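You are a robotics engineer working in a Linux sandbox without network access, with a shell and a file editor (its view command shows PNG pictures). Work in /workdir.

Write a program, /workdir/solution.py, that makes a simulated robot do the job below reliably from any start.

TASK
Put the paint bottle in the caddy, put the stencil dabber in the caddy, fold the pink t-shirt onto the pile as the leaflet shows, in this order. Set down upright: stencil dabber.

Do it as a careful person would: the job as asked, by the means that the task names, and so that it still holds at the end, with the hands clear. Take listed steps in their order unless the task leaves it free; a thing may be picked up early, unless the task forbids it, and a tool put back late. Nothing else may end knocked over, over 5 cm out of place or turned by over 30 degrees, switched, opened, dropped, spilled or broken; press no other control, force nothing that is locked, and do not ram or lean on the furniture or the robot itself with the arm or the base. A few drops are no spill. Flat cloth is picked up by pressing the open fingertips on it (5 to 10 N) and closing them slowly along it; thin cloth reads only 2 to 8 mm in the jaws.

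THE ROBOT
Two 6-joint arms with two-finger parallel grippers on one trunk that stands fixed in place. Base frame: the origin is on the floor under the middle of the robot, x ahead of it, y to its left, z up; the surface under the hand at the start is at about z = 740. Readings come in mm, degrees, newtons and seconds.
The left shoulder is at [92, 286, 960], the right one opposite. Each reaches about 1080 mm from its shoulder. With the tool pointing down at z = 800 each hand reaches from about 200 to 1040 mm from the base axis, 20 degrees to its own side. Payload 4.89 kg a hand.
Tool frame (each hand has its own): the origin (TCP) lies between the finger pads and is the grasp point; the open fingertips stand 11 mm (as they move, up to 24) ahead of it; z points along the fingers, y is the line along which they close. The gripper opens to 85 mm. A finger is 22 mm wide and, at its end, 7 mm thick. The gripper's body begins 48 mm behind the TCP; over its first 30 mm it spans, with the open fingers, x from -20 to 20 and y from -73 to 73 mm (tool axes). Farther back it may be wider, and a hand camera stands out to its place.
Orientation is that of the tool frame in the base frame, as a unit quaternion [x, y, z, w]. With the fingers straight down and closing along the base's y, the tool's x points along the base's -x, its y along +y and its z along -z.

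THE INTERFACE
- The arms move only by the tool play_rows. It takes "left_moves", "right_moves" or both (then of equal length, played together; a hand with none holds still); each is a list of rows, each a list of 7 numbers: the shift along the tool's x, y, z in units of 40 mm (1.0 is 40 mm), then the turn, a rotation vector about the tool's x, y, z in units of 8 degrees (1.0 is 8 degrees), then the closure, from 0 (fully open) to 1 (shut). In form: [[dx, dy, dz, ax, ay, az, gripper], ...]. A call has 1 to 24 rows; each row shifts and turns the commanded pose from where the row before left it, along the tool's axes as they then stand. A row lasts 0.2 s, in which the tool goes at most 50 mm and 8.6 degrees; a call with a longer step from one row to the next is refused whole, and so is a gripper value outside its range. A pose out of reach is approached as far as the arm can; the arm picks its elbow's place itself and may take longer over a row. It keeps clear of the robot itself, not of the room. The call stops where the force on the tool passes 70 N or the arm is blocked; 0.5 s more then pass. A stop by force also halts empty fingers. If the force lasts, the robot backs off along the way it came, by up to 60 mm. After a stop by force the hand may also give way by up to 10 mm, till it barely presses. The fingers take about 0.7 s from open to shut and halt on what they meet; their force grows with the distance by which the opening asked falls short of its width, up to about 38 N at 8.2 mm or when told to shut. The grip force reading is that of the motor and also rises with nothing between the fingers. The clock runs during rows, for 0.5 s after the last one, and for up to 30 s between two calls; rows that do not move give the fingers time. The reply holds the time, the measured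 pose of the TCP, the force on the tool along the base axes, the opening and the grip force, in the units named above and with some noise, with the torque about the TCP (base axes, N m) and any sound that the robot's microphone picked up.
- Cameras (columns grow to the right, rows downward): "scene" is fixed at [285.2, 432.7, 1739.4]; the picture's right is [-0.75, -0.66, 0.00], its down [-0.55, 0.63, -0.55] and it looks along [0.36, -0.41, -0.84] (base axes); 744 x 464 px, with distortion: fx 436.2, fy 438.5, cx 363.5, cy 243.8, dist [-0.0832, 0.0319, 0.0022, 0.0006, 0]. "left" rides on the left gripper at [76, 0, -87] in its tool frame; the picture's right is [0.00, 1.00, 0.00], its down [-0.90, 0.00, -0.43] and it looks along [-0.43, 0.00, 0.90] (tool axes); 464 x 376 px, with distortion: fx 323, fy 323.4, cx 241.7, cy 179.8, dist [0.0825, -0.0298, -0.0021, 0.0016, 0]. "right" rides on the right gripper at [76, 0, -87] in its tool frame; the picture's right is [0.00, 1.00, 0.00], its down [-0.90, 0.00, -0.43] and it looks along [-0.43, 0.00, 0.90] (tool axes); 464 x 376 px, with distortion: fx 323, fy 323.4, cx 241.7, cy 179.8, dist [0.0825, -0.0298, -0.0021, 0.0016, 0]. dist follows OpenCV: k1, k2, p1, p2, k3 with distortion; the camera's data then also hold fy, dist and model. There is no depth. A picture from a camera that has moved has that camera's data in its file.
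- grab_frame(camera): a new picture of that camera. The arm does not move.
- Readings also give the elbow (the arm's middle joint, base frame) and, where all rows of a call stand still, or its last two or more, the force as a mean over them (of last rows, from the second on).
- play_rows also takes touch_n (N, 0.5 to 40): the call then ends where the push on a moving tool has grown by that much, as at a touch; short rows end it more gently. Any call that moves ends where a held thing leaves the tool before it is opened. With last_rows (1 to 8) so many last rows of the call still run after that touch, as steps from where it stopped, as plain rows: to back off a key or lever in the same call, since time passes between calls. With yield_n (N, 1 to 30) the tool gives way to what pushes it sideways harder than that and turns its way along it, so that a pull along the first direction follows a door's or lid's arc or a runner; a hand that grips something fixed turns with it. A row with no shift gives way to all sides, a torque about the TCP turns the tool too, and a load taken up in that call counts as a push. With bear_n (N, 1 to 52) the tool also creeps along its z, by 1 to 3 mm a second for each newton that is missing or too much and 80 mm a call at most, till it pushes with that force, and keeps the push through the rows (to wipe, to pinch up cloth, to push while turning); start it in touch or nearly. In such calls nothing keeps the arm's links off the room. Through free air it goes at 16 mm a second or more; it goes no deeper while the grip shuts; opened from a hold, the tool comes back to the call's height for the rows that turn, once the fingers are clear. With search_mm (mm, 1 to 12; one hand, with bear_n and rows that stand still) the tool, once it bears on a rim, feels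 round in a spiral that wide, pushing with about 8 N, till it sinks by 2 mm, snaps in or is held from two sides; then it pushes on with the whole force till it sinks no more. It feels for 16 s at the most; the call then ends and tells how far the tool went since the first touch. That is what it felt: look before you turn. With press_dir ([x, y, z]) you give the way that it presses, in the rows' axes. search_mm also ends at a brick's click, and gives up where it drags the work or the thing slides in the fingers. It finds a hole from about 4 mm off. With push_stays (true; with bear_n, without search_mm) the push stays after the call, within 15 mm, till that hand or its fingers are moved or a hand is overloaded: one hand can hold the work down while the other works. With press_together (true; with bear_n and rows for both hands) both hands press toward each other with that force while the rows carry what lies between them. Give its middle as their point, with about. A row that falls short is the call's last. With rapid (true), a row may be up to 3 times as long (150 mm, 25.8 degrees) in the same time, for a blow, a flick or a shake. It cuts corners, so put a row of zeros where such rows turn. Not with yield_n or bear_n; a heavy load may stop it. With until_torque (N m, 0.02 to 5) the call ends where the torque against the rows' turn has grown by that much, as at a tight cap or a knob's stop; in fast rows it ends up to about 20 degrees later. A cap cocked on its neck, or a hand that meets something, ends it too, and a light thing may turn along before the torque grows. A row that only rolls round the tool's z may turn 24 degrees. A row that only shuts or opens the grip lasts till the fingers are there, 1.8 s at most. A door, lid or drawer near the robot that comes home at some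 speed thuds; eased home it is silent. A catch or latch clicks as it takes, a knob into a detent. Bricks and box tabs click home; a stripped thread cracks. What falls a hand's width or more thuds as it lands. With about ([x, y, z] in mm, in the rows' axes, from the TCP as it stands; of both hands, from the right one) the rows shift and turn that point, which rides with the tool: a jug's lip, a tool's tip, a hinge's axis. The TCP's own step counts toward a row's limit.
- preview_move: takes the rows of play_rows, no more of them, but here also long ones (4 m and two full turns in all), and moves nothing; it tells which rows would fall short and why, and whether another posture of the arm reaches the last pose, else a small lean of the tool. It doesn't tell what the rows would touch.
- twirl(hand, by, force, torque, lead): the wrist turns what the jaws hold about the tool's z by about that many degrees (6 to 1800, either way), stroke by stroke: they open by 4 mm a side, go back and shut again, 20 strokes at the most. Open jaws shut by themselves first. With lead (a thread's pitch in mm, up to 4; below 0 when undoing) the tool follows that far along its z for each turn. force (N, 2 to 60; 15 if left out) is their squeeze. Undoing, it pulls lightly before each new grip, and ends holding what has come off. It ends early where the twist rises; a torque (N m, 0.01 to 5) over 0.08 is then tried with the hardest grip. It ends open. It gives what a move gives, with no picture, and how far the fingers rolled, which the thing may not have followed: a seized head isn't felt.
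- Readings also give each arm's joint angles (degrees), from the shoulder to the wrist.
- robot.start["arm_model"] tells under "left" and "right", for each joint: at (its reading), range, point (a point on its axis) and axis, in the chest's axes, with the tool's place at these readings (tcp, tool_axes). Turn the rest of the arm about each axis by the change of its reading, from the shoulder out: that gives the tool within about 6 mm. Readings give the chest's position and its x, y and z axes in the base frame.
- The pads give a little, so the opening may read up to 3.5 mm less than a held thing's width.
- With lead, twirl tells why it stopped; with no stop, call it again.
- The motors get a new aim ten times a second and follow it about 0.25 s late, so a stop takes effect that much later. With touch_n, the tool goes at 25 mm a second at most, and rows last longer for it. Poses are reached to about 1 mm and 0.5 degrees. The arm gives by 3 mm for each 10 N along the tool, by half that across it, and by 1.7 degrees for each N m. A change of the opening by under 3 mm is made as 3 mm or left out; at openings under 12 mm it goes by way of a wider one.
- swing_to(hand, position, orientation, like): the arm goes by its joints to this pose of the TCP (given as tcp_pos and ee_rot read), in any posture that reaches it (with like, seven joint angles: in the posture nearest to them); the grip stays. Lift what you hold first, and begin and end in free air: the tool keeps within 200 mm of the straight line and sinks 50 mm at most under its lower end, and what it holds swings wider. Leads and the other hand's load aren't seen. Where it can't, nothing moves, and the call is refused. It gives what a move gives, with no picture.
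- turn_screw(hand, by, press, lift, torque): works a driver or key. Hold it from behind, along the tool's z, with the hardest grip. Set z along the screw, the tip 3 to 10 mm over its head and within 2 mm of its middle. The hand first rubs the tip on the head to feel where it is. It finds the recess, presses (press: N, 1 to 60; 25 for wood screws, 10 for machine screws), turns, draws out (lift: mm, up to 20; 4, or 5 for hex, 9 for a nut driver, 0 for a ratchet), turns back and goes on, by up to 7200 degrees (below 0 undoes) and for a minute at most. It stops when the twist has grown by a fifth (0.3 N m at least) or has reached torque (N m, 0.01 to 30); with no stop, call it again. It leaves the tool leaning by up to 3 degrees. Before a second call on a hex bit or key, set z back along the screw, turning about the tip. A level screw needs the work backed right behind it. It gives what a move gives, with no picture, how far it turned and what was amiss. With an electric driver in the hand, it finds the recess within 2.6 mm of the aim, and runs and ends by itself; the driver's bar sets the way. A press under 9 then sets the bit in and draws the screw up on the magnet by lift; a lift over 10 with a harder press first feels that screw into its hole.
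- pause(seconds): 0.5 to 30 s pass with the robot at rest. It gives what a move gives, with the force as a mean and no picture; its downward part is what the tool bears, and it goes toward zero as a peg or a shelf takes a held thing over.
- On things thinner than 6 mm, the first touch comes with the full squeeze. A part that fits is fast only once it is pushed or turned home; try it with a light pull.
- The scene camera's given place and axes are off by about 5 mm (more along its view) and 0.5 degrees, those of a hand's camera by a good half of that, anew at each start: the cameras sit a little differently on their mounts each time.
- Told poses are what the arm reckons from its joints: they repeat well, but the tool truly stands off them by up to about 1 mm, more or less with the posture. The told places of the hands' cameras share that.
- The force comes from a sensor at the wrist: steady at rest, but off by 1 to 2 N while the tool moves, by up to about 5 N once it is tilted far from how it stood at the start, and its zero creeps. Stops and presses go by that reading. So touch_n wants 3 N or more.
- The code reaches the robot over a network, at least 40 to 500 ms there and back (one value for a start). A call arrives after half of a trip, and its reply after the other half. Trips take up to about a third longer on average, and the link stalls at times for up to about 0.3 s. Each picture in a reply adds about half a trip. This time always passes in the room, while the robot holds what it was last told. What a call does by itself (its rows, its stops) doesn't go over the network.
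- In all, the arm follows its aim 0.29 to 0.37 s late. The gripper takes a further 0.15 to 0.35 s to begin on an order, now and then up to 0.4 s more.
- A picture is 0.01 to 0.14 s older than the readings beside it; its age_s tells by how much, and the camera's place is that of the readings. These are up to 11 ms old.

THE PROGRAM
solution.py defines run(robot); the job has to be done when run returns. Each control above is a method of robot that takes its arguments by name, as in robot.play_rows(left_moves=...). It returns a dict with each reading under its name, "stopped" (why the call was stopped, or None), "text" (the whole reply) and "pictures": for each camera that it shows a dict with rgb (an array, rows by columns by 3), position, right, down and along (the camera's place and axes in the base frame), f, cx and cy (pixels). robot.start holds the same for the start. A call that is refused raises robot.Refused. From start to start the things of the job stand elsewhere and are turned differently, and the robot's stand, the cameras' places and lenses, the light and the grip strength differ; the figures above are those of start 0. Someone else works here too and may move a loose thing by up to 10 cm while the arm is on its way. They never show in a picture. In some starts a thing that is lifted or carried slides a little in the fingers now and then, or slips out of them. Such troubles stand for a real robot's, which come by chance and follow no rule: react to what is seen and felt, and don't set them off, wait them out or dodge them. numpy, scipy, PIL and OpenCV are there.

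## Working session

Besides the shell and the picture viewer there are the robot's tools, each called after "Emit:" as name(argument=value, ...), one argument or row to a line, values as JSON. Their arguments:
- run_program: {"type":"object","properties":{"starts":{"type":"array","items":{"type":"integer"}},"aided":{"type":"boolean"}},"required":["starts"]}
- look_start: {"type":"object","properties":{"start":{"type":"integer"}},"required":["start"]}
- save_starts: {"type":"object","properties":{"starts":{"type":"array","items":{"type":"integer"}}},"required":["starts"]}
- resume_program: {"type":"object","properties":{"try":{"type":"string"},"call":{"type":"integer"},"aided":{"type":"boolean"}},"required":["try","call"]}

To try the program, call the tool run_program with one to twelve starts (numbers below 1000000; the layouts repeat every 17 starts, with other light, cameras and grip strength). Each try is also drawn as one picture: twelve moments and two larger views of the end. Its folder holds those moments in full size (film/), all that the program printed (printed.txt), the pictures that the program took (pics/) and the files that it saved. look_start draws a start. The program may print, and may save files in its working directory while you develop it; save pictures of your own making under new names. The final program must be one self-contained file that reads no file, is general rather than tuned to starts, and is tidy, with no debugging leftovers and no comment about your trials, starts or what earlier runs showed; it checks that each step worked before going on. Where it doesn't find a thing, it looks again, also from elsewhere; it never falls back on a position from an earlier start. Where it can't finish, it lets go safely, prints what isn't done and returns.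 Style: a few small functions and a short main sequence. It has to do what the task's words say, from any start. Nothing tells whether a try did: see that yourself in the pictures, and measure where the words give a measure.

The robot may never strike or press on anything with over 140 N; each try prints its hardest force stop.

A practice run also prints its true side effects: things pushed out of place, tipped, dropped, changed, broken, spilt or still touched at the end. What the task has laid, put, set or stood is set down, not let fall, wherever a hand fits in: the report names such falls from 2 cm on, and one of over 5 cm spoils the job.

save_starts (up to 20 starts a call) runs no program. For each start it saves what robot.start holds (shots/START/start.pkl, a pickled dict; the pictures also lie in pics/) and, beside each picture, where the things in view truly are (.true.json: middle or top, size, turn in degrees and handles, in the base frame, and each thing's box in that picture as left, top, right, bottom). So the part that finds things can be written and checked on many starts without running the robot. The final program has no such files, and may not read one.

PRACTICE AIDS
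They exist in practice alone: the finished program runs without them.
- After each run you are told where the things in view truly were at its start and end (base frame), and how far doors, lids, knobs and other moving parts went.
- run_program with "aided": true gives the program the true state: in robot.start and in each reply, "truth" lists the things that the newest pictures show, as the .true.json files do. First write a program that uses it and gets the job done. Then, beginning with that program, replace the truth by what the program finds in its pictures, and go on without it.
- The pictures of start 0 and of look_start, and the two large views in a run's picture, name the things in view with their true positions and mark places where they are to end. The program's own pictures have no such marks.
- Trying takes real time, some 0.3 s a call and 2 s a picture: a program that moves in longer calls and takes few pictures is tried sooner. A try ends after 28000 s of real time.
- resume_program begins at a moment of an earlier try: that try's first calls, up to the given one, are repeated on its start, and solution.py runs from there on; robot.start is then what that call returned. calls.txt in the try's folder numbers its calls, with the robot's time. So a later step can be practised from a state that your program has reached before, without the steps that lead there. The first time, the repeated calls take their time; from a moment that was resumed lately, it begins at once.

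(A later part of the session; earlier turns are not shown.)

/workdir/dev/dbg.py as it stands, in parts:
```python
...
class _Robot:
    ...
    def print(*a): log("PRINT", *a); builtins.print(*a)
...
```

Emit:
run_program(
  starts=[7004,7005,7006,7007,7008,7009,7010,7011,7012,7013,7014,7015],
)

```text
start 7004: the program ran to its end; ended at 445 s after 235 calls; force stops 0; side effects: none; picture: runs/063_start7004/film.png
truly, at the start (base frame, mm): paint bottle middle [562.0, 117.0, 782.0], turned -47.0 degrees; caddy top [738.0, 243.0, 744.0], turned -56.0 degrees; stencil dabber middle [591.0, 323.0, 768.0], turned 76.0 degrees; pink t-shirt middle [752.0, -125.0, 742.0], its own corners (two of the hem, then the upper outer ends) [[526.0, -298.0, 742.0], [516.0, 35.0, 742.0], [859.0, 130.0, 743.0], [874.0, -374.0, 743.0]], the middle of its top edge [955.0, -119.0, 742.0], 100% lying open; caddy middle [738.0, 243.0, 757.0], turned -56.0 degrees
truly, at the end (base frame, mm): paint bottle middle [764.0, 263.0, 786.0], turned -28.0 degrees; caddy top [738.0, 243.0, 744.0], turned -56.0 degrees; stencil dabber middle [711.0, 229.0, 772.0], turned 109.0 degrees; pink t-shirt middle [681.0, -556.0, 793.0], its own corners (two of the hem, then the upper outer ends) [[752.0, -472.0, 791.0], [779.0, -515.0, 790.0], [673.0, -493.0, 791.0], [737.0, -591.0, 794.0]], the middle of its top edge [783.0, -505.0, 788.0], 27% lying open; folded green t-shirt middle [691.0, -555.0, 771.0], turned -61.0 degrees; folded green t-shirt middle [694.0, -567.0, 750.0], turned -64.0 degrees
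Done.

start 7005: the program ran to its end; ended at 436 s after 274 calls; force stops 0; side effects: none; picture: runs/063_start7005/film.png
truly, at the start (base frame, mm): paint bottle middle [559.0, 314.0, 782.0], turned -149.0 degrees; caddy top [760.0, 255.0, 744.0], turned -87.0 degrees; stencil dabber middle [444.0, 212.0, 768.0], turned 11.0 degrees; pink t-shirt middle [654.0, -85.0, 742.0], its own corners (two of the hem, then the upper outer ends) [[418.0, -245.0, 742.0], [427.0, 88.0, 742.0], [776.0, 164.0, 743.0], [762.0, -341.0, 743.0]], the middle of its top edge [857.0, -91.0, 742.0], 100% lying open; caddy middle [760.0, 255.0, 757.0], turned -87.0 degrees; folded green t-shirt middle [578.0, -447.0, 771.0], turned -70.0 degrees
truly, at the end (base frame, mm): paint bottle middle [789.0, 256.0, 786.0], turned -149.0 degrees; caddy top [760.0, 255.0, 744.0], turned -87.0 degrees; stencil dabber middle [727.0, 252.0, 772.0], turned 26.0 degrees; pink t-shirt middle [573.0, -450.0, 792.0], its own corners (two of the hem, then the upper outer ends) [[663.0, -385.0, 786.0], [679.0, -441.0, 789.0], [578.0, -390.0, 791.0], [624.0, -499.0, 795.0]], the middle of its top edge [678.0, -411.0, 784.0], 27% lying open
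Done.

start 7006: the program ran to its end; ended at 661 s after 351 calls; force stops 0; side effects: none; picture: runs/063_start7006/film.png
truly, at the start (base frame, mm): paint bottle middle [561.0, 17.0, 782.0], turned -84.0 degrees; caddy top [627.0, 176.0, 744.0], turned 94.0 degrees; stencil dabber middle [796.0, 16.0, 768.0], turned -172.0 degrees; pink t-shirt middle [775.0, -293.0, 742.0], its own corners (two of the hem, then the upper outer ends) [[551.0, -469.0, 742.0], [537.0, -137.0, 742.0], [879.0, -36.0, 743.0], [901.0, -540.0, 743.0]], the middle of its top edge [978.0, -284.0, 742.0], 100% lying open; caddy middle [627.0, 176.0, 757.0], turned 94.0 degrees
truly, at the end (base frame, mm): paint bottle middle [597.0, 173.0, 786.0], turned -70.0 degrees; caddy top [627.0, 176.0, 744.0], turned 94.0 degrees; stencil dabber middle [656.0, 179.0, 772.0], turned 78.0 degrees; pink t-shirt middle [684.0, -673.0, 792.0], its own corners (two of the hem, then the upper outer ends) [[781.0, -624.0, 789.0], [794.0, -680.0, 788.0], [696.0, -605.0, 792.0], [725.0, -732.0, 795.0]], the middle of its top edge [796.0, -652.0, 784.0], 27% lying open; folded green t-shirt middle [692.0, -671.0, 771.0], turned -77.0 degrees; folded green t-shirt middle [694.0, -673.0, 750.0], turned -80.0 degrees; caddy middle [627.0, 176.0, 757.0], turned 94.0 degrees
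Done.

start 7007: the program ran to its end; ended at 424 s after 248 calls; force stops 0; side effects: none; picture: runs/063_start7007/film.png
truly, at the start (base frame, mm): paint bottle middle [621.0, 167.0, 782.0], turned -135.0 degrees; caddy top [819.0, 219.0, 744.0], turned -90.0 degrees; stencil dabber middle [619.0, 52.0, 768.0], turned 122.0 degrees; pink t-shirt middle [806.0, -191.0, 742.0], its own corners (two of the hem, then the upper outer ends) [[578.0, -362.0, 742.0], [571.0, -29.0, 742.0], [916.0, 64.0, 743.0], [926.0, -441.0, 743.0]], the middle of its top edge [1009.0, -187.0, 742.0], 100% lying open; caddy middle [819.0, 219.0, 757.0], turned -90.0 degrees
truly, at the end (base frame, mm): paint bottle middle [850.0, 219.0, 786.0], turned -125.0 degrees; caddy top [819.0, 219.0, 744.0], turned -90.0 degrees; stencil dabber middle [786.0, 218.0, 772.0], turned 140.0 degrees; pink t-shirt middle [815.0, -625.0, 792.0], its own corners (two of the hem, then the upper outer ends) [[931.0, -636.0, 787.0], [905.0, -688.0, 790.0], [855.0, -568.0, 791.0], [815.0, -693.0, 794.0]], the middle of its top edge [920.0, -668.0, 787.0], 27% lying open; folded green t-shirt middle [823.0, -629.0, 771.0], turned -111.0 degrees; folded green t-shirt middle [818.0, -633.0, 750.0], turned -114.0 degrees
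Done.

start 7008: the program ran to its end; ended at 448 s after 252 calls; force stops 0; side effects: none; picture: runs/063_start7008/film.png
truly, at the start (base frame, mm): paint bottle middle [767.0, 329.0, 782.0], turned -85.0 degrees; caddy top [941.0, 263.0, 744.0], turned -100.0 degrees; stencil dabber middle [645.0, 145.0, 768.0], turned 91.0 degrees; pink t-shirt middle [810.0, -83.0, 742.0], its own corners (two of the hem, then the upper outer ends) [[573.0, -242.0, 742.0], [585.0, 91.0, 742.0], [934.0, 165.0, 743.0], [916.0, -340.0, 743.0]], the middle of its top edge [1013.0, -90.0, 742.0], 100% lying open; folded green t-shirt middle [804.0, -537.0, 771.0], turned -104.0 degrees; folded green t-shirt middle [800.0, -547.0, 750.0], turned -106.0 degrees
truly, at the end (base frame, mm): paint bottle middle [971.0, 256.0, 786.0], turned -88.0 degrees; caddy top [941.0, 263.0, 744.0], turned -100.0 degrees; stencil dabber middle [908.0, 267.0, 772.0], turned 107.0 degrees; pink t-shirt middle [798.0, -537.0, 793.0], its own corners (two of the hem, then the upper outer ends) [[897.0, -544.0, 792.0], [893.0, -578.0, 791.0], [821.0, -500.0, 796.0], [813.0, -597.0, 795.0]], the middle of its top edge [906.0, -566.0, 788.0], 27% lying open; folded green t-shirt middle [804.0, -537.0, 771.0], turned -104.0 degrees; folded green t-shirt middle [800.0, -547.0, 750.0], turned -106.0 degrees
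Done.

start 7009: the program ran to its end; ended at 451 s after 256 calls; force stops 0; side effects: none; picture: runs/063_start7009/film.png
truly, at the start (base frame, mm): paint bottle middle [565.0, 165.0, 782.0], turned -171.0 degrees; caddy top [704.0, 136.0, 744.0], turned 44.0 degrees; stencil dabber middle [630.0, -24.0, 768.0], turned -109.0 degrees; pink t-shirt middle [776.0, -230.0, 742.0], its own corners (two of the hem, then the upper outer ends) [[544.0, -397.0, 742.0], [545.0, -64.0, 742.0], [891.0, 22.0, 743.0], [891.0, -483.0, 743.0]], the middle of its top edge [979.0, -230.0, 742.0], 100% lying open; caddy middle [704.0, 136.0, 757.0], turned 44.0 degrees
truly, at the end (base frame, mm): paint bottle middle [682.0, 160.0, 786.0], turned 174.0 degrees; caddy top [704.0, 136.0, 744.0], turned 44.0 degrees; stencil dabber middle [725.0, 115.0, 772.0], turned -95.0 degrees; pink t-shirt middle [753.0, -619.0, 792.0], its own corners (two of the hem, then the upper outer ends) [[841.0, -566.0, 790.0], [861.0, -602.0, 789.0], [762.0, -555.0, 793.0], [805.0, -665.0, 797.0]], the middle of its top edge [860.0, -581.0, 786.0], 27% lying open; folded green t-shirt middle [762.0, -623.0, 750.0], turned -72.0 degrees
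Done.

start 7010: the program ran to its end; ended at 493 s after 272 calls; force stops 0; side effects: none; picture: runs/063_start7010/film.png
truly, at the start (base frame, mm): paint bottle middle [443.0, 307.0, 782.0], turned 64.0 degrees; caddy top [613.0, 185.0, 744.0], turned -20.0 degrees; stencil dabber middle [474.0, 200.0, 768.0], turned 9.0 degrees; pink t-shirt middle [704.0, -145.0, 742.0], its own corners (two of the hem, then the upper outer ends) [[475.0, -314.0, 742.0], [471.0, 19.0, 742.0], [816.0, 109.0, 743.0], [822.0, -396.0, 743.0]], the middle of its top edge [907.0, -143.0, 742.0], 100% lying open; caddy middle [613.0, 185.0, 757.0], turned -20.0 degrees
truly, at the end (base frame, mm): paint bottle middle [624.0, 218.0, 786.0], turned 61.0 degrees; caddy top [613.0, 185.0, 744.0], turned -20.0 degrees; stencil dabber middle [602.0, 159.0, 772.0], turned 2.0 degrees; pink t-shirt middle [663.0, -564.0, 793.0], its own corners (two of the hem, then the upper outer ends) [[768.0, -520.0, 787.0], [770.0, -576.0, 788.0], [682.0, -500.0, 792.0], [692.0, -620.0, 797.0]], the middle of its top edge [776.0, -550.0, 786.0], 26% lying open; caddy middle [613.0, 185.0, 757.0], turned -20.0 degrees
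Done.

start 7011: the program ran to its end; ended at 491 s after 236 calls; force stops 0; side effects: none; picture: runs/063_start7011/film.png
truly, at the start (base frame, mm): paint bottle middle [570.0, 210.0, 782.0], turned -40.0 degrees; caddy top [840.0, 239.0, 744.0], turned -105.0 degrees; stencil dabber middle [679.0, 189.0, 768.0], turned -140.0 degrees; pink t-shirt middle [754.0, -140.0, 742.0], its own corners (two of the hem, then the upper outer ends) [[530.0, -316.0, 742.0], [516.0, 17.0, 742.0], [856.0, 116.0, 744.0], [879.0, -387.0, 743.0]], the middle of its top edge [957.0, -131.0, 742.0], 100% lying open; caddy middle [840.0, 239.0, 757.0], turned -105.0 degrees; folded green t-shirt middle [743.0, -524.0, 771.0], turned -92.0 degrees
truly, at the end (base frame, mm): paint bottle middle [867.0, 233.0, 786.0], turned -30.0 degrees; caddy top [840.0, 239.0, 744.0], turned -105.0 degrees; stencil dabber middle [808.0, 250.0, 772.0], turned -167.0 degrees; pink t-shirt middle [732.0, -521.0, 792.0], its own corners (two of the hem, then the upper outer ends) [[834.0, -466.0, 795.0], [837.0, -538.0, 789.0], [755.0, -454.0, 792.0], [763.0, -590.0, 795.0]], the middle of its top edge [846.0, -528.0, 787.0], 26% lying open; folded green t-shirt middle [743.0, -524.0, 771.0], turned -92.0 degrees; folded green t-shirt middle [742.0, -535.0, 750.0], turned -95.0 degrees
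Done.

start 7012: the program ran to its end; ended at 451 s after 245 calls; force stops 0; side effects: none; picture: runs/063_start7012/film.png
truly, at the start (base frame, mm): paint bottle middle [735.0, 200.0, 782.0], turned -16.0 degrees; caddy top [854.0, 248.0, 744.0], turned -109.0 degrees; stencil dabber middle [746.0, 131.0, 768.0], turned 115.0 degrees; pink t-shirt middle [850.0, -121.0, 742.0], its own corners (two of the hem, then the upper outer ends) [[608.0, -271.0, 742.0], [630.0, 61.0, 742.0], [982.0, 123.0, 743.0], [947.0, -380.0, 743.0]], the middle of its top edge [1052.0, -134.0, 742.0], 100% lying open; caddy middle [854.0, 248.0, 757.0], turned -109.0 degrees
truly, at the end (base frame, mm): paint bottle middle [881.0, 240.0, 786.0], turned -64.0 degrees; caddy top [854.0, 248.0, 744.0], turned -109.0 degrees; stencil dabber middle [824.0, 260.0, 772.0], turned -147.0 degrees; pink t-shirt middle [801.0, -583.0, 794.0], its own corners (two of the hem, then the upper outer ends) [[898.0, -528.0, 789.0], [907.0, -572.0, 791.0], [803.0, -517.0, 795.0], [841.0, -637.0, 795.0]], the middle of its top edge [911.0, -558.0, 792.0], 26% lying open; folded green t-shirt middle [810.0, -580.0, 771.0], turned -72.0 degrees
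Done.

start 7013: the program ran to its end; ended at 424 s after 250 calls; force stops 0; side effects: none; picture: runs/063_start7013/film.png
truly, at the start (base frame, mm): paint bottle middle [610.0, 96.0, 782.0], turned -133.0 degrees; caddy top [734.0, 216.0, 744.0], turned -60.0 degrees; stencil dabber middle [546.0, 195.0, 768.0], turned -60.0 degrees; pink t-shirt middle [637.0, -120.0, 742.0], its own corners (two of the hem, then the upper outer ends) [[408.0, -290.0, 742.0], [403.0, 43.0, 742.0], [748.0, 134.0, 742.0], [755.0, -371.0, 743.0]], the middle of its top edge [840.0, -117.0, 742.0], 100% lying open; caddy middle [734.0, 216.0, 757.0], turned -60.0 degrees; folded green t-shirt middle [640.0, -522.0, 771.0], turned -100.0 degrees; folded green t-shirt middle [637.0, -535.0, 750.0], turned -103.0 degrees; leaflet middle [1045.0, -121.0, 873.0], turned -80.0 degrees
truly, at the end (base frame, mm): paint bottle middle [761.0, 231.0, 786.0], turned -179.0 degrees; caddy top [734.0, 216.0, 744.0], turned -60.0 degrees; stencil dabber middle [706.0, 201.0, 772.0], turned -54.0 degrees; pink t-shirt middle [628.0, -519.0, 792.0], its own corners (two of the hem, then the upper outer ends) [[746.0, -517.0, 788.0], [731.0, -573.0, 789.0], [660.0, -460.0, 797.0], [640.0, -581.0, 795.0]], the middle of its top edge [737.0, -541.0, 788.0], 27% lying open; folded green t-shirt middle [640.0, -522.0, 771.0], turned -100.0 degrees; folded green t-shirt middle [637.0, -535.0, 750.0], turned -103.0 degrees
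Done.

start 7014: the program ran to its end; ended at 442 s after 235 calls; force stops 0; side effects: none; picture: runs/063_start7014/film.png
truly, at the start (base frame, mm): paint bottle middle [563.0, 127.0, 782.0], turned 119.0 degrees; caddy top [783.0, 219.0, 744.0], turned -65.0 degrees; stencil dabber middle [622.0, 68.0, 768.0], turned -89.0 degrees; pink t-shirt middle [776.0, -130.0, 742.0], its own corners (two of the hem, then the upper outer ends) [[545.0, -297.0, 742.0], [545.0, 36.0, 742.0], [891.0, 122.0, 743.0], [891.0, -382.0, 743.0]], the middle of its top edge [979.0, -130.0, 742.0], 100% lying open; caddy middle [783.0, 219.0, 757.0], turned -65.0 degrees
truly, at the end (base frame, mm): paint bottle middle [811.0, 234.0, 786.0], turned 151.0 degrees; caddy top [783.0, 219.0, 744.0], turned -65.0 degrees; stencil dabber middle [754.0, 210.0, 772.0], turned -74.0 degrees; pink t-shirt middle [792.0, -553.0, 793.0], its own corners (two of the hem, then the upper outer ends) [[880.0, -507.0, 793.0], [897.0, -551.0, 793.0], [806.0, -491.0, 790.0], [842.0, -602.0, 796.0]], the middle of its top edge [900.0, -528.0, 789.0], 27% lying open; folded green t-shirt middle [800.0, -555.0, 750.0], turned -79.0 degrees
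Done.

start 7015: the program ran to its end; ended at 438 s after 234 calls; force stops 0; side effects: none; picture: runs/063_start7015/film.png
truly, at the start (base frame, mm): paint bottle middle [556.0, 208.0, 782.0], turned -26.0 degrees; caddy top [812.0, 269.0, 744.0], turned 0.0 degrees; stencil dabber middle [709.0, 233.0, 768.0], turned 176.0 degrees; pink t-shirt middle [798.0, -126.0, 742.0], its own corners (two of the hem, then the upper outer ends) [[565.0, -291.0, 742.0], [568.0, 42.0, 742.0], [915.0, 125.0, 743.0], [911.0, -380.0, 743.0]], the middle of its top edge [1001.0, -128.0, 742.0], 100% lying open; caddy middle [812.0, 269.0, 757.0], turned 0.0 degrees
truly, at the end (base frame, mm): paint bottle middle [811.0, 301.0, 786.0], turned -9.0 degrees; caddy top [812.0, 269.0, 744.0], turned 0.0 degrees; stencil dabber middle [810.0, 239.0, 772.0], turned 163.0 degrees; pink t-shirt middle [667.0, -525.0, 792.0], its own corners (two of the hem, then the upper outer ends) [[760.0, -467.0, 788.0], [775.0, -522.0, 789.0], [677.0, -452.0, 791.0], [717.0, -573.0, 795.0]], the middle of its top edge [777.0, -493.0, 784.0], 27% lying open
Done.
```

```bash
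cd /workdir && dev/F 063
```

```text
7004 L0 size 226x186 yaw 1 edges off [-3, 3, 3, 5] Done.
7005 L1 size 220x181 yaw 0 edges off [-2, -2, 4, -1] Done.
7006 L2 size 222x177 yaw 0 edges off [-2, 1, 5, -3] Done.
7007 L3 size 225x178 yaw 1 edges off [-1, 4, 4, 0] Done.
7008 L4 size 221x183 yaw 2 edges off [1, -1, 6, 1] Done.
7009 L5 size 225x184 yaw 1 edges off [-3, -1, 6, 1] Done.
7010 L6 size 228x181 yaw -0 edges off [-7, -1, 2, -4] Done.
7011 L7 size 224x182 yaw -0 edges off [-4, 6, 2, 6] Done.
7012 L8 size 219x176 yaw -2 edges off [-2, -1, 1, -2] Done.
7013 L9 size 222x179 yaw -2 edges off [-6, -3, 3, 0] Done.
7014 L10 size 224x178 yaw 2 edges off [-1, 2, 6, 1] Done.
7015 L11 size 227x181 yaw 0 edges off [-3, 5, 6, 3] Done.
```

View /tmp/m.png

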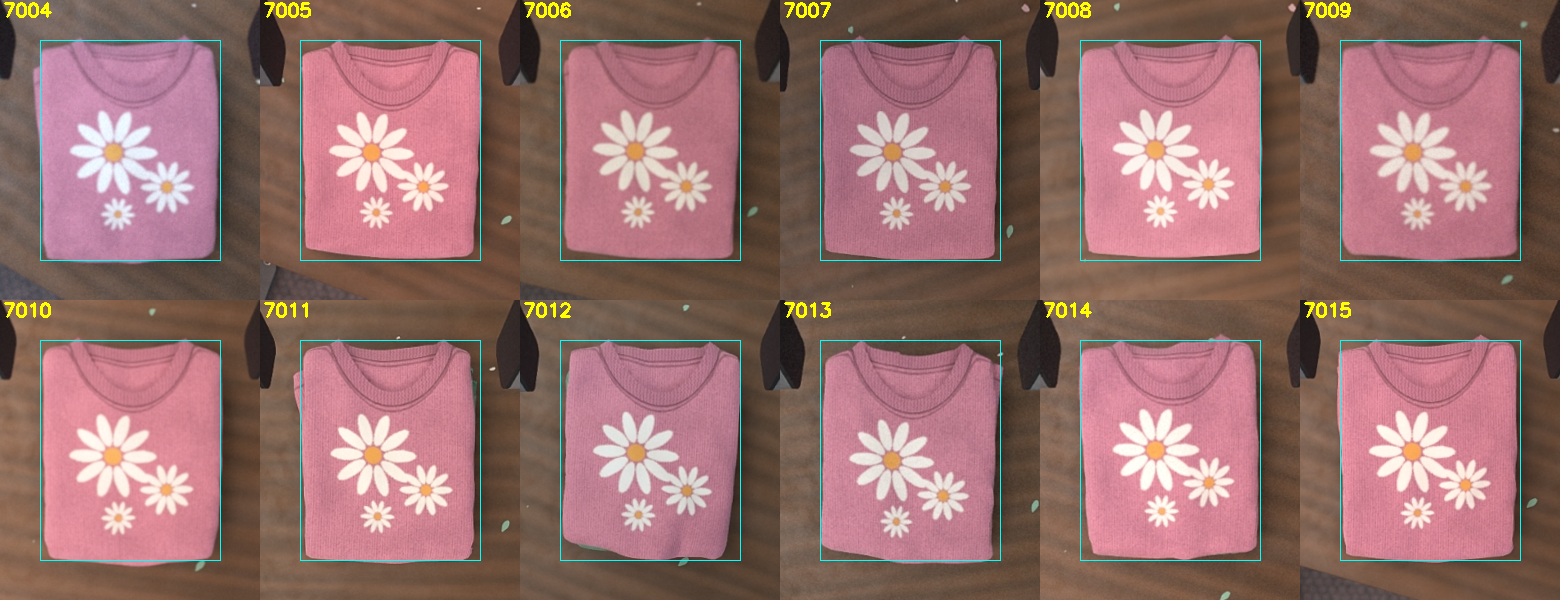

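View /workdir/runs/063_start7006/film.png

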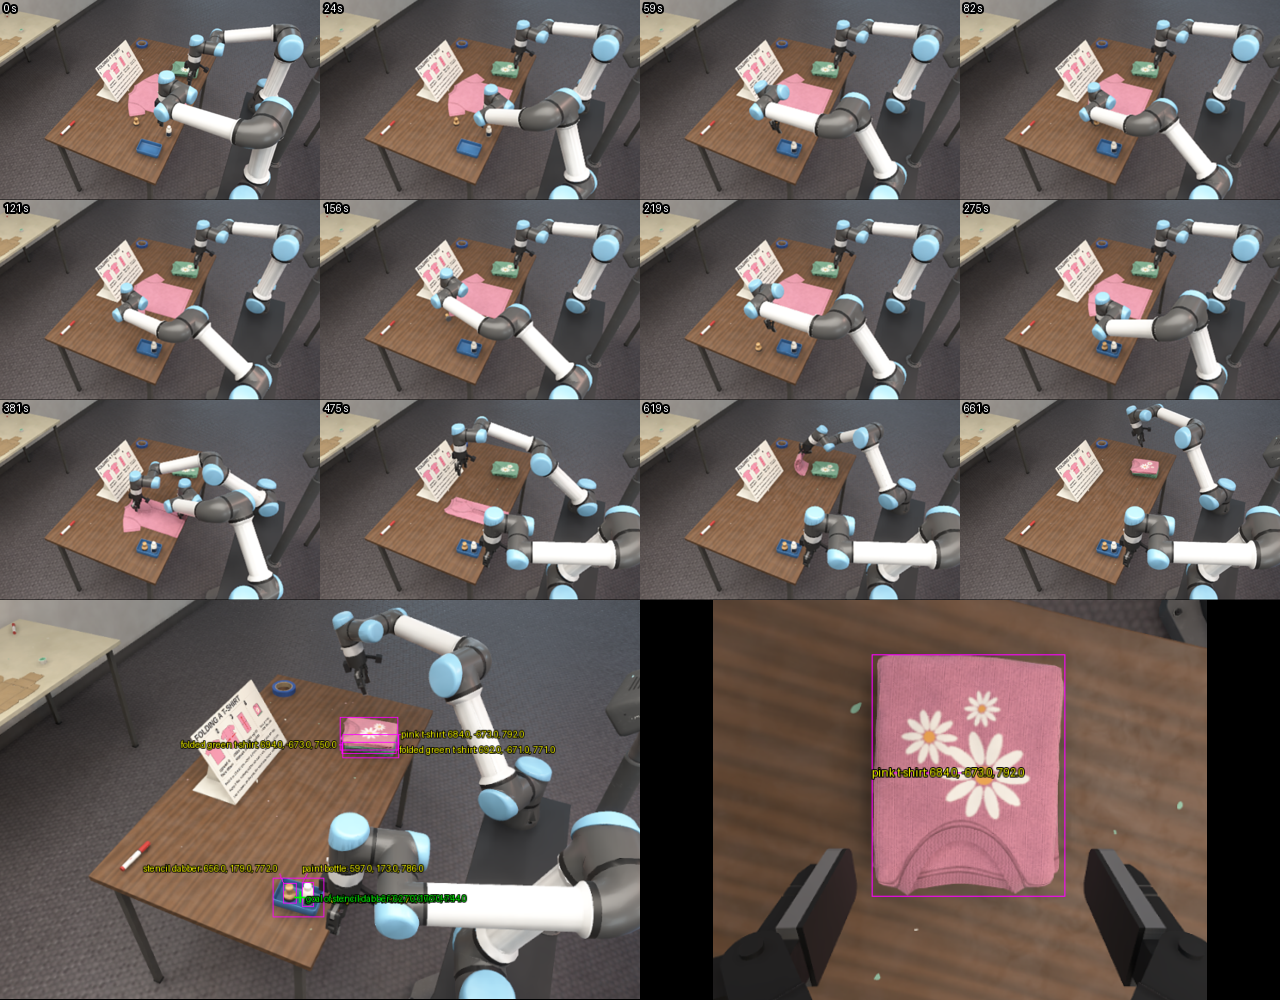

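```bash
cd /workdir/runs/063_start7006 && head -130 calls.txt | cut -c1-110 | awk 'NR%1==0' | head -135; ls pics | grep png | tr '\n' ' '
```

```text
1 2.0 s play_rows
2 4.1 s play_rows
3 4.4 s grab_frame
4 6.3 s play_rows
5 6.5 s grab_frame
6 8.4 s play_rows
7 8.7 s grab_frame
8 10.7 s play_rows
9 10.9 s grab_frame
10 13.2 s play_rows
11 13.6 s grab_frame
12 16.1 s play_rows
13 16.4 s grab_frame
14 18.7 s play_rows
15 18.9 s grab_frame
16 21.6 s play_rows
17 21.9 s grab_frame
18 23.9 s play_rows
19 24.2 s grab_frame
20 28.2 s play_rows
21 30.6 s play_rows
22 32.4 s play_rows
23 35.1 s play_rows
24 35.3 s grab_frame
25 37.1 s play_rows
26 39.5 s play_rows
27 41.1 s play_rows
28 42.4 s play_rows
29 43.5 s play_rows
30 44.7 s play_rows
31 47.1 s play_rows
32 47.3 s grab_frame
33 49.2 s play_rows
34 49.5 s grab_frame
35 51.9 s play_rows
36 52.2 s grab_frame
37 54.0 s play_rows
38 54.3 s grab_frame
39 56.8 s play_rows
40 57.1 s grab_frame
41 59.0 s play_rows
42 59.3 s grab_frame
43 61.2 s play_rows
44 61.5 s grab_frame
45 63.3 s play_rows
46 63.6 s grab_frame
47 65.5 s play_rows
48 65.7 s grab_frame
49 67.7 s play_rows
50 67.9 s grab_frame
51 70.4 s play_rows
52 70.7 s grab_frame
53 72.6 s play_rows
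54 72.8 s grab_frame
55 75.1 s play_rows
56 75.4 s grab_frame
57 77.3 s play_rows
58 77.5 s grab_frame
59 82.4 s play_rows
60 84.2 s play_rows
61 85.8 s play_rows
62 87.6 s play_rows
63 88.9 s play_rows
64 91.2 s play_rows
65 91.5 s grab_frame
66 93.4 s play_rows
67 93.7 s grab_frame
68 95.5 s play_rows
69 95.8 s grab_frame
70 97.6 s play_rows
71 97.9 s grab_frame
72 100.4 s play_rows
73 100.6 s grab_frame
74 102.7 s play_rows
75 103.0 s grab_frame
76 106.0 s play_rows
77 106.3 s grab_frame
78 109.0 s play_rows
79 114.4 s play_rows
80 119.9 s play_rows
81 121.0 s play_rows
82 123.5 s play_rows
83 125.0 s play_rows
84 127.1 s play_rows
85 128.4 s play_rows
86 132.8 s play_rows
87 133.0 s grab_frame
88 134.9 s play_rows
89 135.2 s grab_frame
90 137.0 s play_rows
91 137.3 s grab_frame
92 139.2 s play_rows
93 139.4 s grab_frame
94 141.9 s play_rows
95 142.2 s grab_frame
96 144.1 s play_rows
97 144.3 s grab_frame
98 147.2 s play_rows
99 147.5 s grab_frame
100 150.4 s play_rows
101 155.8 s play_rows
102 161.2 s play_rows
103 162.3 s play_rows
104 164.7 s play_rows
105 166.6 s play_rows
106 170.8 s play_rows
107 172.7 s play_rows
108 175.0 s play_rows
109 176.5 s play_rows
110 178.0 s play_rows
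111 179.2 s play_rows
112 181.1 s play_rows
113 181.3 s grab_frame
114 183.2 s play_rows
115 183.6 s grab_frame
116 185.6 s play_rows
117 189.0 s play_rows
118 194.5 s play_rows
119 195.6 s play_rows
120 197.8 s play_rows
121 199.8 s play_rows
122 204.6 s play_rows
123 205.9 s play_rows
124 208.1 s play_rows
125 209.7 s play_rows
126 211.0 s play_rows
127 214.1 s play_rows
128 216.8 s play_rows
129 217.1 s grab_frame
130 219.0 s play_rows
000_left.png 000_right.png 000_scene.png 003_left.png 006_left.png 008_left.png 010_left.png 013_left.png 015_left.png 018_left.png 020_left.png 023_left.png 029_left.png 039_left.png 042_left.png 044_left.png 046_left.png 049_left.png 051_left.png 054_left.png 056_left.png 059_left.png 061_left.png 063_left.png 066_left.png 068_left.png 071_left.png 080_left.png 083_left.png 085_left.png 087_left.png 090_left.png 092_left.png 095_left.png 108_left.png 110_left.png 113_left.png 115_left.png 117_left.png 120_left.png 122_left.png 139_left.png 141_left.png 158_left.png 160_left.png 163_left.png 165_left.png 167_left.png 169_left.png 171_left.png 174_left.png 178_left.png 180_left.png 182_left.png 184_left.png 187_left.png 189_left.png 191_left.png 193_left.png 199_left.png 208_left.png 210_left.png 212_left.png 214_left.png 216_left.png 219_left.png 222_right.png 224_right.png 226_right.png 229_right.png 231_right.png 233_right.png 235_right.png 237_right.png 240_right.png 242_right.png 250_right.png 252_right.png 261_right.png 263_right.png 278_right.png 280_right.png 295_right.png 298_right.png 300_right.png 302_right.png 315_right.png 318_right.png 326_right.png 328_right.png 338_right.png 351_right.png 362_right.png 369_right.png 371_right.png 373_right.png 401_right.png 
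```

```bash
cd /workdir/runs/063_start7006/pics && python3 - <<'E'
import cv2,numpy as np
ns=['066','068','071','080','083','087','090','092','095','108','115','117','120','122','139','141','158','163','174','199']
ims=[]
for n in ns:
    im=cv2.resize(cv2.imread(f'{n}_left.png'),None,fx=.75,fy=.75,interpolation=cv2.INTER_AREA); cv2.putText(im,n,(4,20),0,.7,(0,255,255),2); ims.append(im)
cv2.imwrite('/tmp/a.png',np.vstack([np.hstack(ims[k:k+5]) for k in range(0,20,5)]))
E
ls .. ../film; cat 071_left.json
```

```text
..:
calls.txt
film
film.png
pics
printed.txt
solution.py

../film:
00_0s.png
01_24s.png
02_59s.png
03_82s.png
04_121s.png
05_156s.png
06_219s.png
07_275s.png
08_381s.png
09_475s.png
10_619s.png
11_661s.png
{"position": [729.7, 53.6, 939.1], "right": [0.4803, 0.8771, 0.0025], "down": [0.7911, -0.4344, 0.4307], "along": [0.3788, -0.2049, -0.9025], "f": 323.0, "cx": 241.7, "cy": 179.8, "fy": 323.4, "dist": [0.0825, -0.0298, -0.0021, 0.0016, 0], "model": "radial", "age_s": 0.095}
```

View /tmp/a.png

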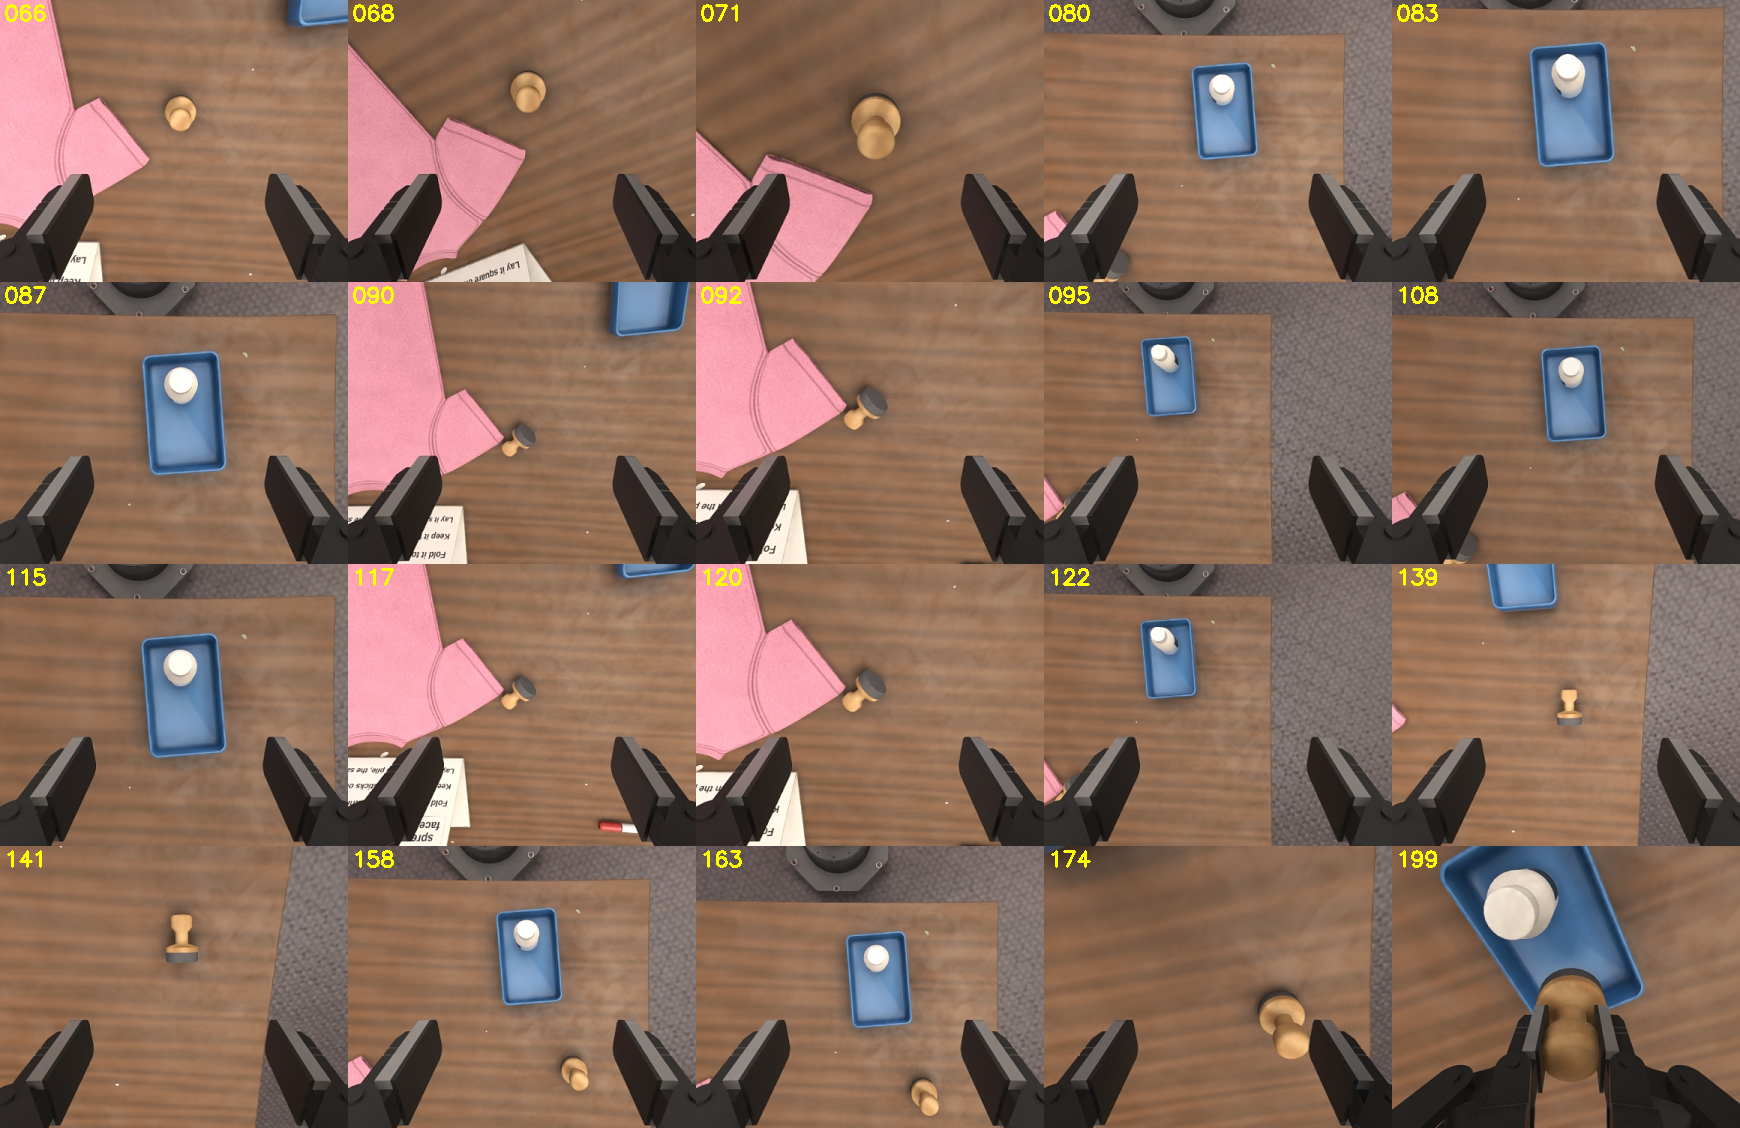

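```bash
cd /workdir && cat > solution.py <<'E'
def run(robot):
    s = robot.start
    print(s["text"][:700])
    print(s["left_finger_gap"], s["left_finger_force"], s["left_tcp_pos"], s["stopped"])
E
```

```text
(no output)
```

Emit:
resume_program(
  try="063_start7006",
  call=60,
  aided=true,
)

```text
start 7006: the program ran to its end; ended at 84 s after 0 calls; force stops 0; side effects: tee dabber is still touched; picture: runs/064_start7006/film.png
truly, at the start (base frame, mm): paint bottle middle [561.0, 17.0, 782.0], turned -84.0 degrees; caddy top [627.0, 176.0, 744.0], turned 94.0 degrees; stencil dabber middle [796.0, 16.0, 768.0], turned -172.0 degrees; pink t-shirt middle [775.0, -293.0, 742.0], its own corners (two of the hem, then the upper outer ends) [[551.0, -469.0, 742.0], [537.0, -137.0, 742.0], [879.0, -36.0, 743.0], [901.0, -540.0, 743.0]], the middle of its top edge [978.0, -284.0, 742.0], 100% lying open; caddy middle [627.0, 176.0, 757.0], turned 94.0 degrees
truly, at the end (base frame, mm): paint bottle middle [597.0, 173.0, 786.0], turned -70.0 degrees; caddy top [627.0, 176.0, 744.0], turned 94.0 degrees; stencil dabber middle [796.0, 15.0, 768.0], turned -172.0 degrees; pink t-shirt middle [775.0, -293.0, 742.0], its own corners (two of the hem, then the upper outer ends) [[551.0, -469.0, 742.0], [537.0, -137.0, 742.0], [879.0, -36.0, 743.0], [901.0, -540.0, 743.0]], the middle of its top edge [978.0, -284.0, 742.0], 100% lying open; caddy middle [627.0, 176.0, 757.0], turned 94.0 degrees; folded green t-shirt middle [691.0, -671.0, 771.0], turned -77.0 degrees
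clock: 84.2
left_tcp_pos: [796.4, 15.9, 786.1]
left_ee_rot: [0.252, 0.968, 0.001, 0.0]
left_contact_force: [-0.1, -0.7, 1.5]
left_mean force: [0.02, -0.7, 1.2]
left_moment: [0.07, -0.01, 0.0]
left_finger_gap: 25.5
left_finger_force: 40.3
left_joint angles: [19.6, 59.5, 0.0, 52.7, 112.2, 90.1, -9.6]
left_elbow: [403.2, 290.8, 1175.9]
right_tcp_pos: [519.8, -379.7, 1059.7]
right_ee_rot: [0.001, 1.0, 0.0, 0.0]
right_contact_force: [0.4, -0.2, 0.1]
right_mean force: [0.29, -0.11, -0.08]
right_moment: [0.01, 0.06, 0.0]
right_finger_gap: 85.1
right_finger_force: 0.0
right_joint angles: [-11.9, -5.7, 0.0, 107.6, 102.0, 90.0, -11.8]
right_elbow: [20.0, -405.0, 1383.0]
left joints allow a turn about 
25.5 40.3 [796.4, 15.9, 786.1] None
```

Emit:
resume_program(
  try="063_start7006",
  call=61,
  aided=true,
)

```text
start 7006: the program ran to its end; ended at 86 s after 0 calls; force stops 0; side effects: tee dabber is still touched; picture: runs/065_start7006/film.png
truly, at the start (base frame, mm): paint bottle middle [561.0, 17.0, 782.0], turned -84.0 degrees; caddy top [627.0, 176.0, 744.0], turned 94.0 degrees; stencil dabber middle [796.0, 16.0, 768.0], turned -172.0 degrees; pink t-shirt middle [775.0, -293.0, 742.0], its own corners (two of the hem, then the upper outer ends) [[551.0, -469.0, 742.0], [537.0, -137.0, 742.0], [879.0, -36.0, 743.0], [901.0, -540.0, 743.0]], the middle of its top edge [978.0, -284.0, 742.0], 100% lying open; caddy middle [627.0, 176.0, 757.0], turned 94.0 degrees
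truly, at the end (base frame, mm): paint bottle middle [597.0, 173.0, 786.0], turned -70.0 degrees; caddy top [627.0, 176.0, 744.0], turned 94.0 degrees; stencil dabber middle [797.0, 16.0, 836.0], turned -172.0 degrees; pink t-shirt middle [775.0, -293.0, 742.0], its own corners (two of the hem, then the upper outer ends) [[551.0, -469.0, 742.0], [537.0, -137.0, 742.0], [879.0, -36.0, 743.0], [901.0, -540.0, 743.0]], the middle of its top edge [978.0, -284.0, 742.0], 100% lying open; caddy middle [627.0, 176.0, 757.0], turned 94.0 degrees; folded green t-shirt middle [691.0, -671.0, 771.0], turned -77.0 degrees
clock: 85.9
left_tcp_pos: [796.9, 16.0, 854.0]
left_ee_rot: [0.252, 0.968, 0.001, 0.0]
left_contact_force: [-0.3, 0.1, -0.3]
left_moment: [-0.02, -0.05, -0.01]
left_finger_gap: 25.5
left_finger_force: 39.7
left_joint angles: [19.6, 55.8, 0.0, 49.5, 105.3, 90.1, -9.6]
left_elbow: [389.1, 296.1, 1199.2]
right_tcp_pos: [520.1, -379.8, 1059.5]
right_ee_rot: [0.001, 1.0, 0.0, 0.0]
right_contact_force: [0.5, 0.0, -0.1]
right_moment: [-0.01, 0.07, 0.0]
right_finger_gap: 85.1
right_finger_force: 0.1
right_joint angles: [-11.9, -5.7, 0.0, 107.6, 102.0, 90.0, -11.8]
right_elbow: [19.9, -405.1, 1382.7]
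left joints allow a turn about the tool's z of: [160.0, -180.0]
chest position: [-0.0, -0.2, 959.9]
c
25.5 39.7 [796.9, 16.0, 854.0] None
```

Emit:
resume_program(
  try="063_start7006",
  call=83,
  aided=true,
)

```text
start 7006: the program ran to its end; ended at 125 s after 0 calls; force stops 0; side effects: tee dabber was dropped, not set down; picture: runs/066_start7006/film.png
truly, at the start (base frame, mm): paint bottle middle [561.0, 17.0, 782.0], turned -84.0 degrees; caddy top [627.0, 176.0, 744.0], turned 94.0 degrees; stencil dabber middle [796.0, 16.0, 768.0], turned -172.0 degrees; pink t-shirt middle [775.0, -293.0, 742.0], its own corners (two of the hem, then the upper outer ends) [[551.0, -469.0, 742.0], [537.0, -137.0, 742.0], [879.0, -36.0, 743.0], [901.0, -540.0, 743.0]], the middle of its top edge [978.0, -284.0, 742.0], 100% lying open; caddy middle [627.0, 176.0, 757.0], turned 94.0 degrees
truly, at the end (base frame, mm): paint bottle middle [597.0, 173.0, 786.0], turned -70.0 degrees; caddy top [627.0, 176.0, 744.0], turned 94.0 degrees; stencil dabber middle [743.0, -22.0, 757.0], turned 97.0 degrees; pink t-shirt middle [775.0, -293.0, 742.0], its own corners (two of the hem, then the upper outer ends) [[551.0, -469.0, 742.0], [537.0, -137.0, 742.0], [879.0, -36.0, 743.0], [901.0, -540.0, 743.0]], the middle of its top edge [978.0, -284.0, 742.0], 100% lying open; caddy middle [627.0, 176.0, 757.0], turned 94.0 degrees; marker pen middle [1200.0, 240.0, 749.0], turned -95.0 degrees; leaflet middle [1109.0, -328.0, 873.0], turned -91.0 degrees; folded green t-shirt middle [691.0, -671.0, 771.0], turned -77.0 degrees
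clock: 125.2
left_tcp_pos: [860.5, 8.8, 763.0]
left_ee_rot: [0.857, -0.514, 0.027, -0.001]
left_contact_force: [0.3, 0.3, 0.5]
left_mean force: [0.21, 0.06, 1.68]
left_moment: [-0.06, 0.03, -0.01]
left_finger_gap: 58.9
left_finger_force: 0.1
left_joint angles: [18.5, 70.0, 0.0, 35.6, 108.7, 89.4, 136.6]
left_elbow: [437.2, 286.8, 1104.9]
right_tcp_pos: [519.8, -379.5, 1059.8]
right_ee_rot: [0.001, 1.0, 0.0, 0.0]
right_contact_force: [0.0, 0.5, 0.1]
right_mean force: [-0.01, 0.05, -0.13]
right_moment: [-0.1, 0.01, 0.01]
right_finger_gap: 85.1
right_finger_force: 0.0
right_joint angles: [-11.8, -5.7, 0.0, 107.6, 102.0, 90.0, -11.8]
right_elbow: [20.0, -405.0, 1383.0]
left joints allow a turn a
58.9 0.1 [860.5, 8.8, 763.0] None
```

```bash
cd /workdir && cp dev/good_062.py solution.py && wc -l solution.py
```

```text
1000 solution.py
```

```bash
cd /workdir && cat > solution.py <<'E'
def run(robot):
    s = robot.start
    print([line for line in s["text"].splitlines() if not line.startswith(("left", "right", "chest"))])
    print(s["left_finger_gap"], s["left_finger_force"], s["left_tcp_pos"], s["stopped"])
E
```

```text
(no output)
```

Emit:
resume_program(
  try="063_start7006",
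  call=62,
  aided=true,
)

```text
start 7006: the program ran to its end; ended at 88 s after 0 calls; force stops 0; side effects: tee dabber was dropped, not set down; picture: runs/067_start7006/film.png
truly, at the start (base frame, mm): paint bottle middle [561.0, 17.0, 782.0], turned -84.0 degrees; caddy top [627.0, 176.0, 744.0], turned 94.0 degrees; stencil dabber middle [796.0, 16.0, 768.0], turned -172.0 degrees; pink t-shirt middle [775.0, -293.0, 742.0], its own corners (two of the hem, then the upper outer ends) [[551.0, -469.0, 742.0], [537.0, -137.0, 742.0], [879.0, -36.0, 743.0], [901.0, -540.0, 743.0]], the middle of its top edge [978.0, -284.0, 742.0], 100% lying open; caddy middle [627.0, 176.0, 757.0], turned 94.0 degrees
truly, at the end (base frame, mm): paint bottle middle [597.0, 173.0, 786.0], turned -70.0 degrees; caddy top [627.0, 176.0, 744.0], turned 94.0 degrees; stencil dabber middle [758.0, -57.0, 757.0], turned 144.0 degrees; pink t-shirt middle [775.0, -293.0, 742.0], its own corners (two of the hem, then the upper outer ends) [[551.0, -469.0, 742.0], [537.0, -137.0, 742.0], [879.0, -36.0, 743.0], [901.0, -540.0, 743.0]], the middle of its top edge [978.0, -284.0, 742.0], 100% lying open; caddy middle [627.0, 176.0, 757.0], turned 94.0 degrees; folded green t-shirt middle [691.0, -671.0, 771.0], turned -77.0 degrees
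['clock: 87.4']
50.9 0.1 [796.9, 16.1, 853.9] None
```

```bash
cd /workdir && cp dev/good_062.py solution.py && wc -l solution.py
```

```text
1000 solution.py
```

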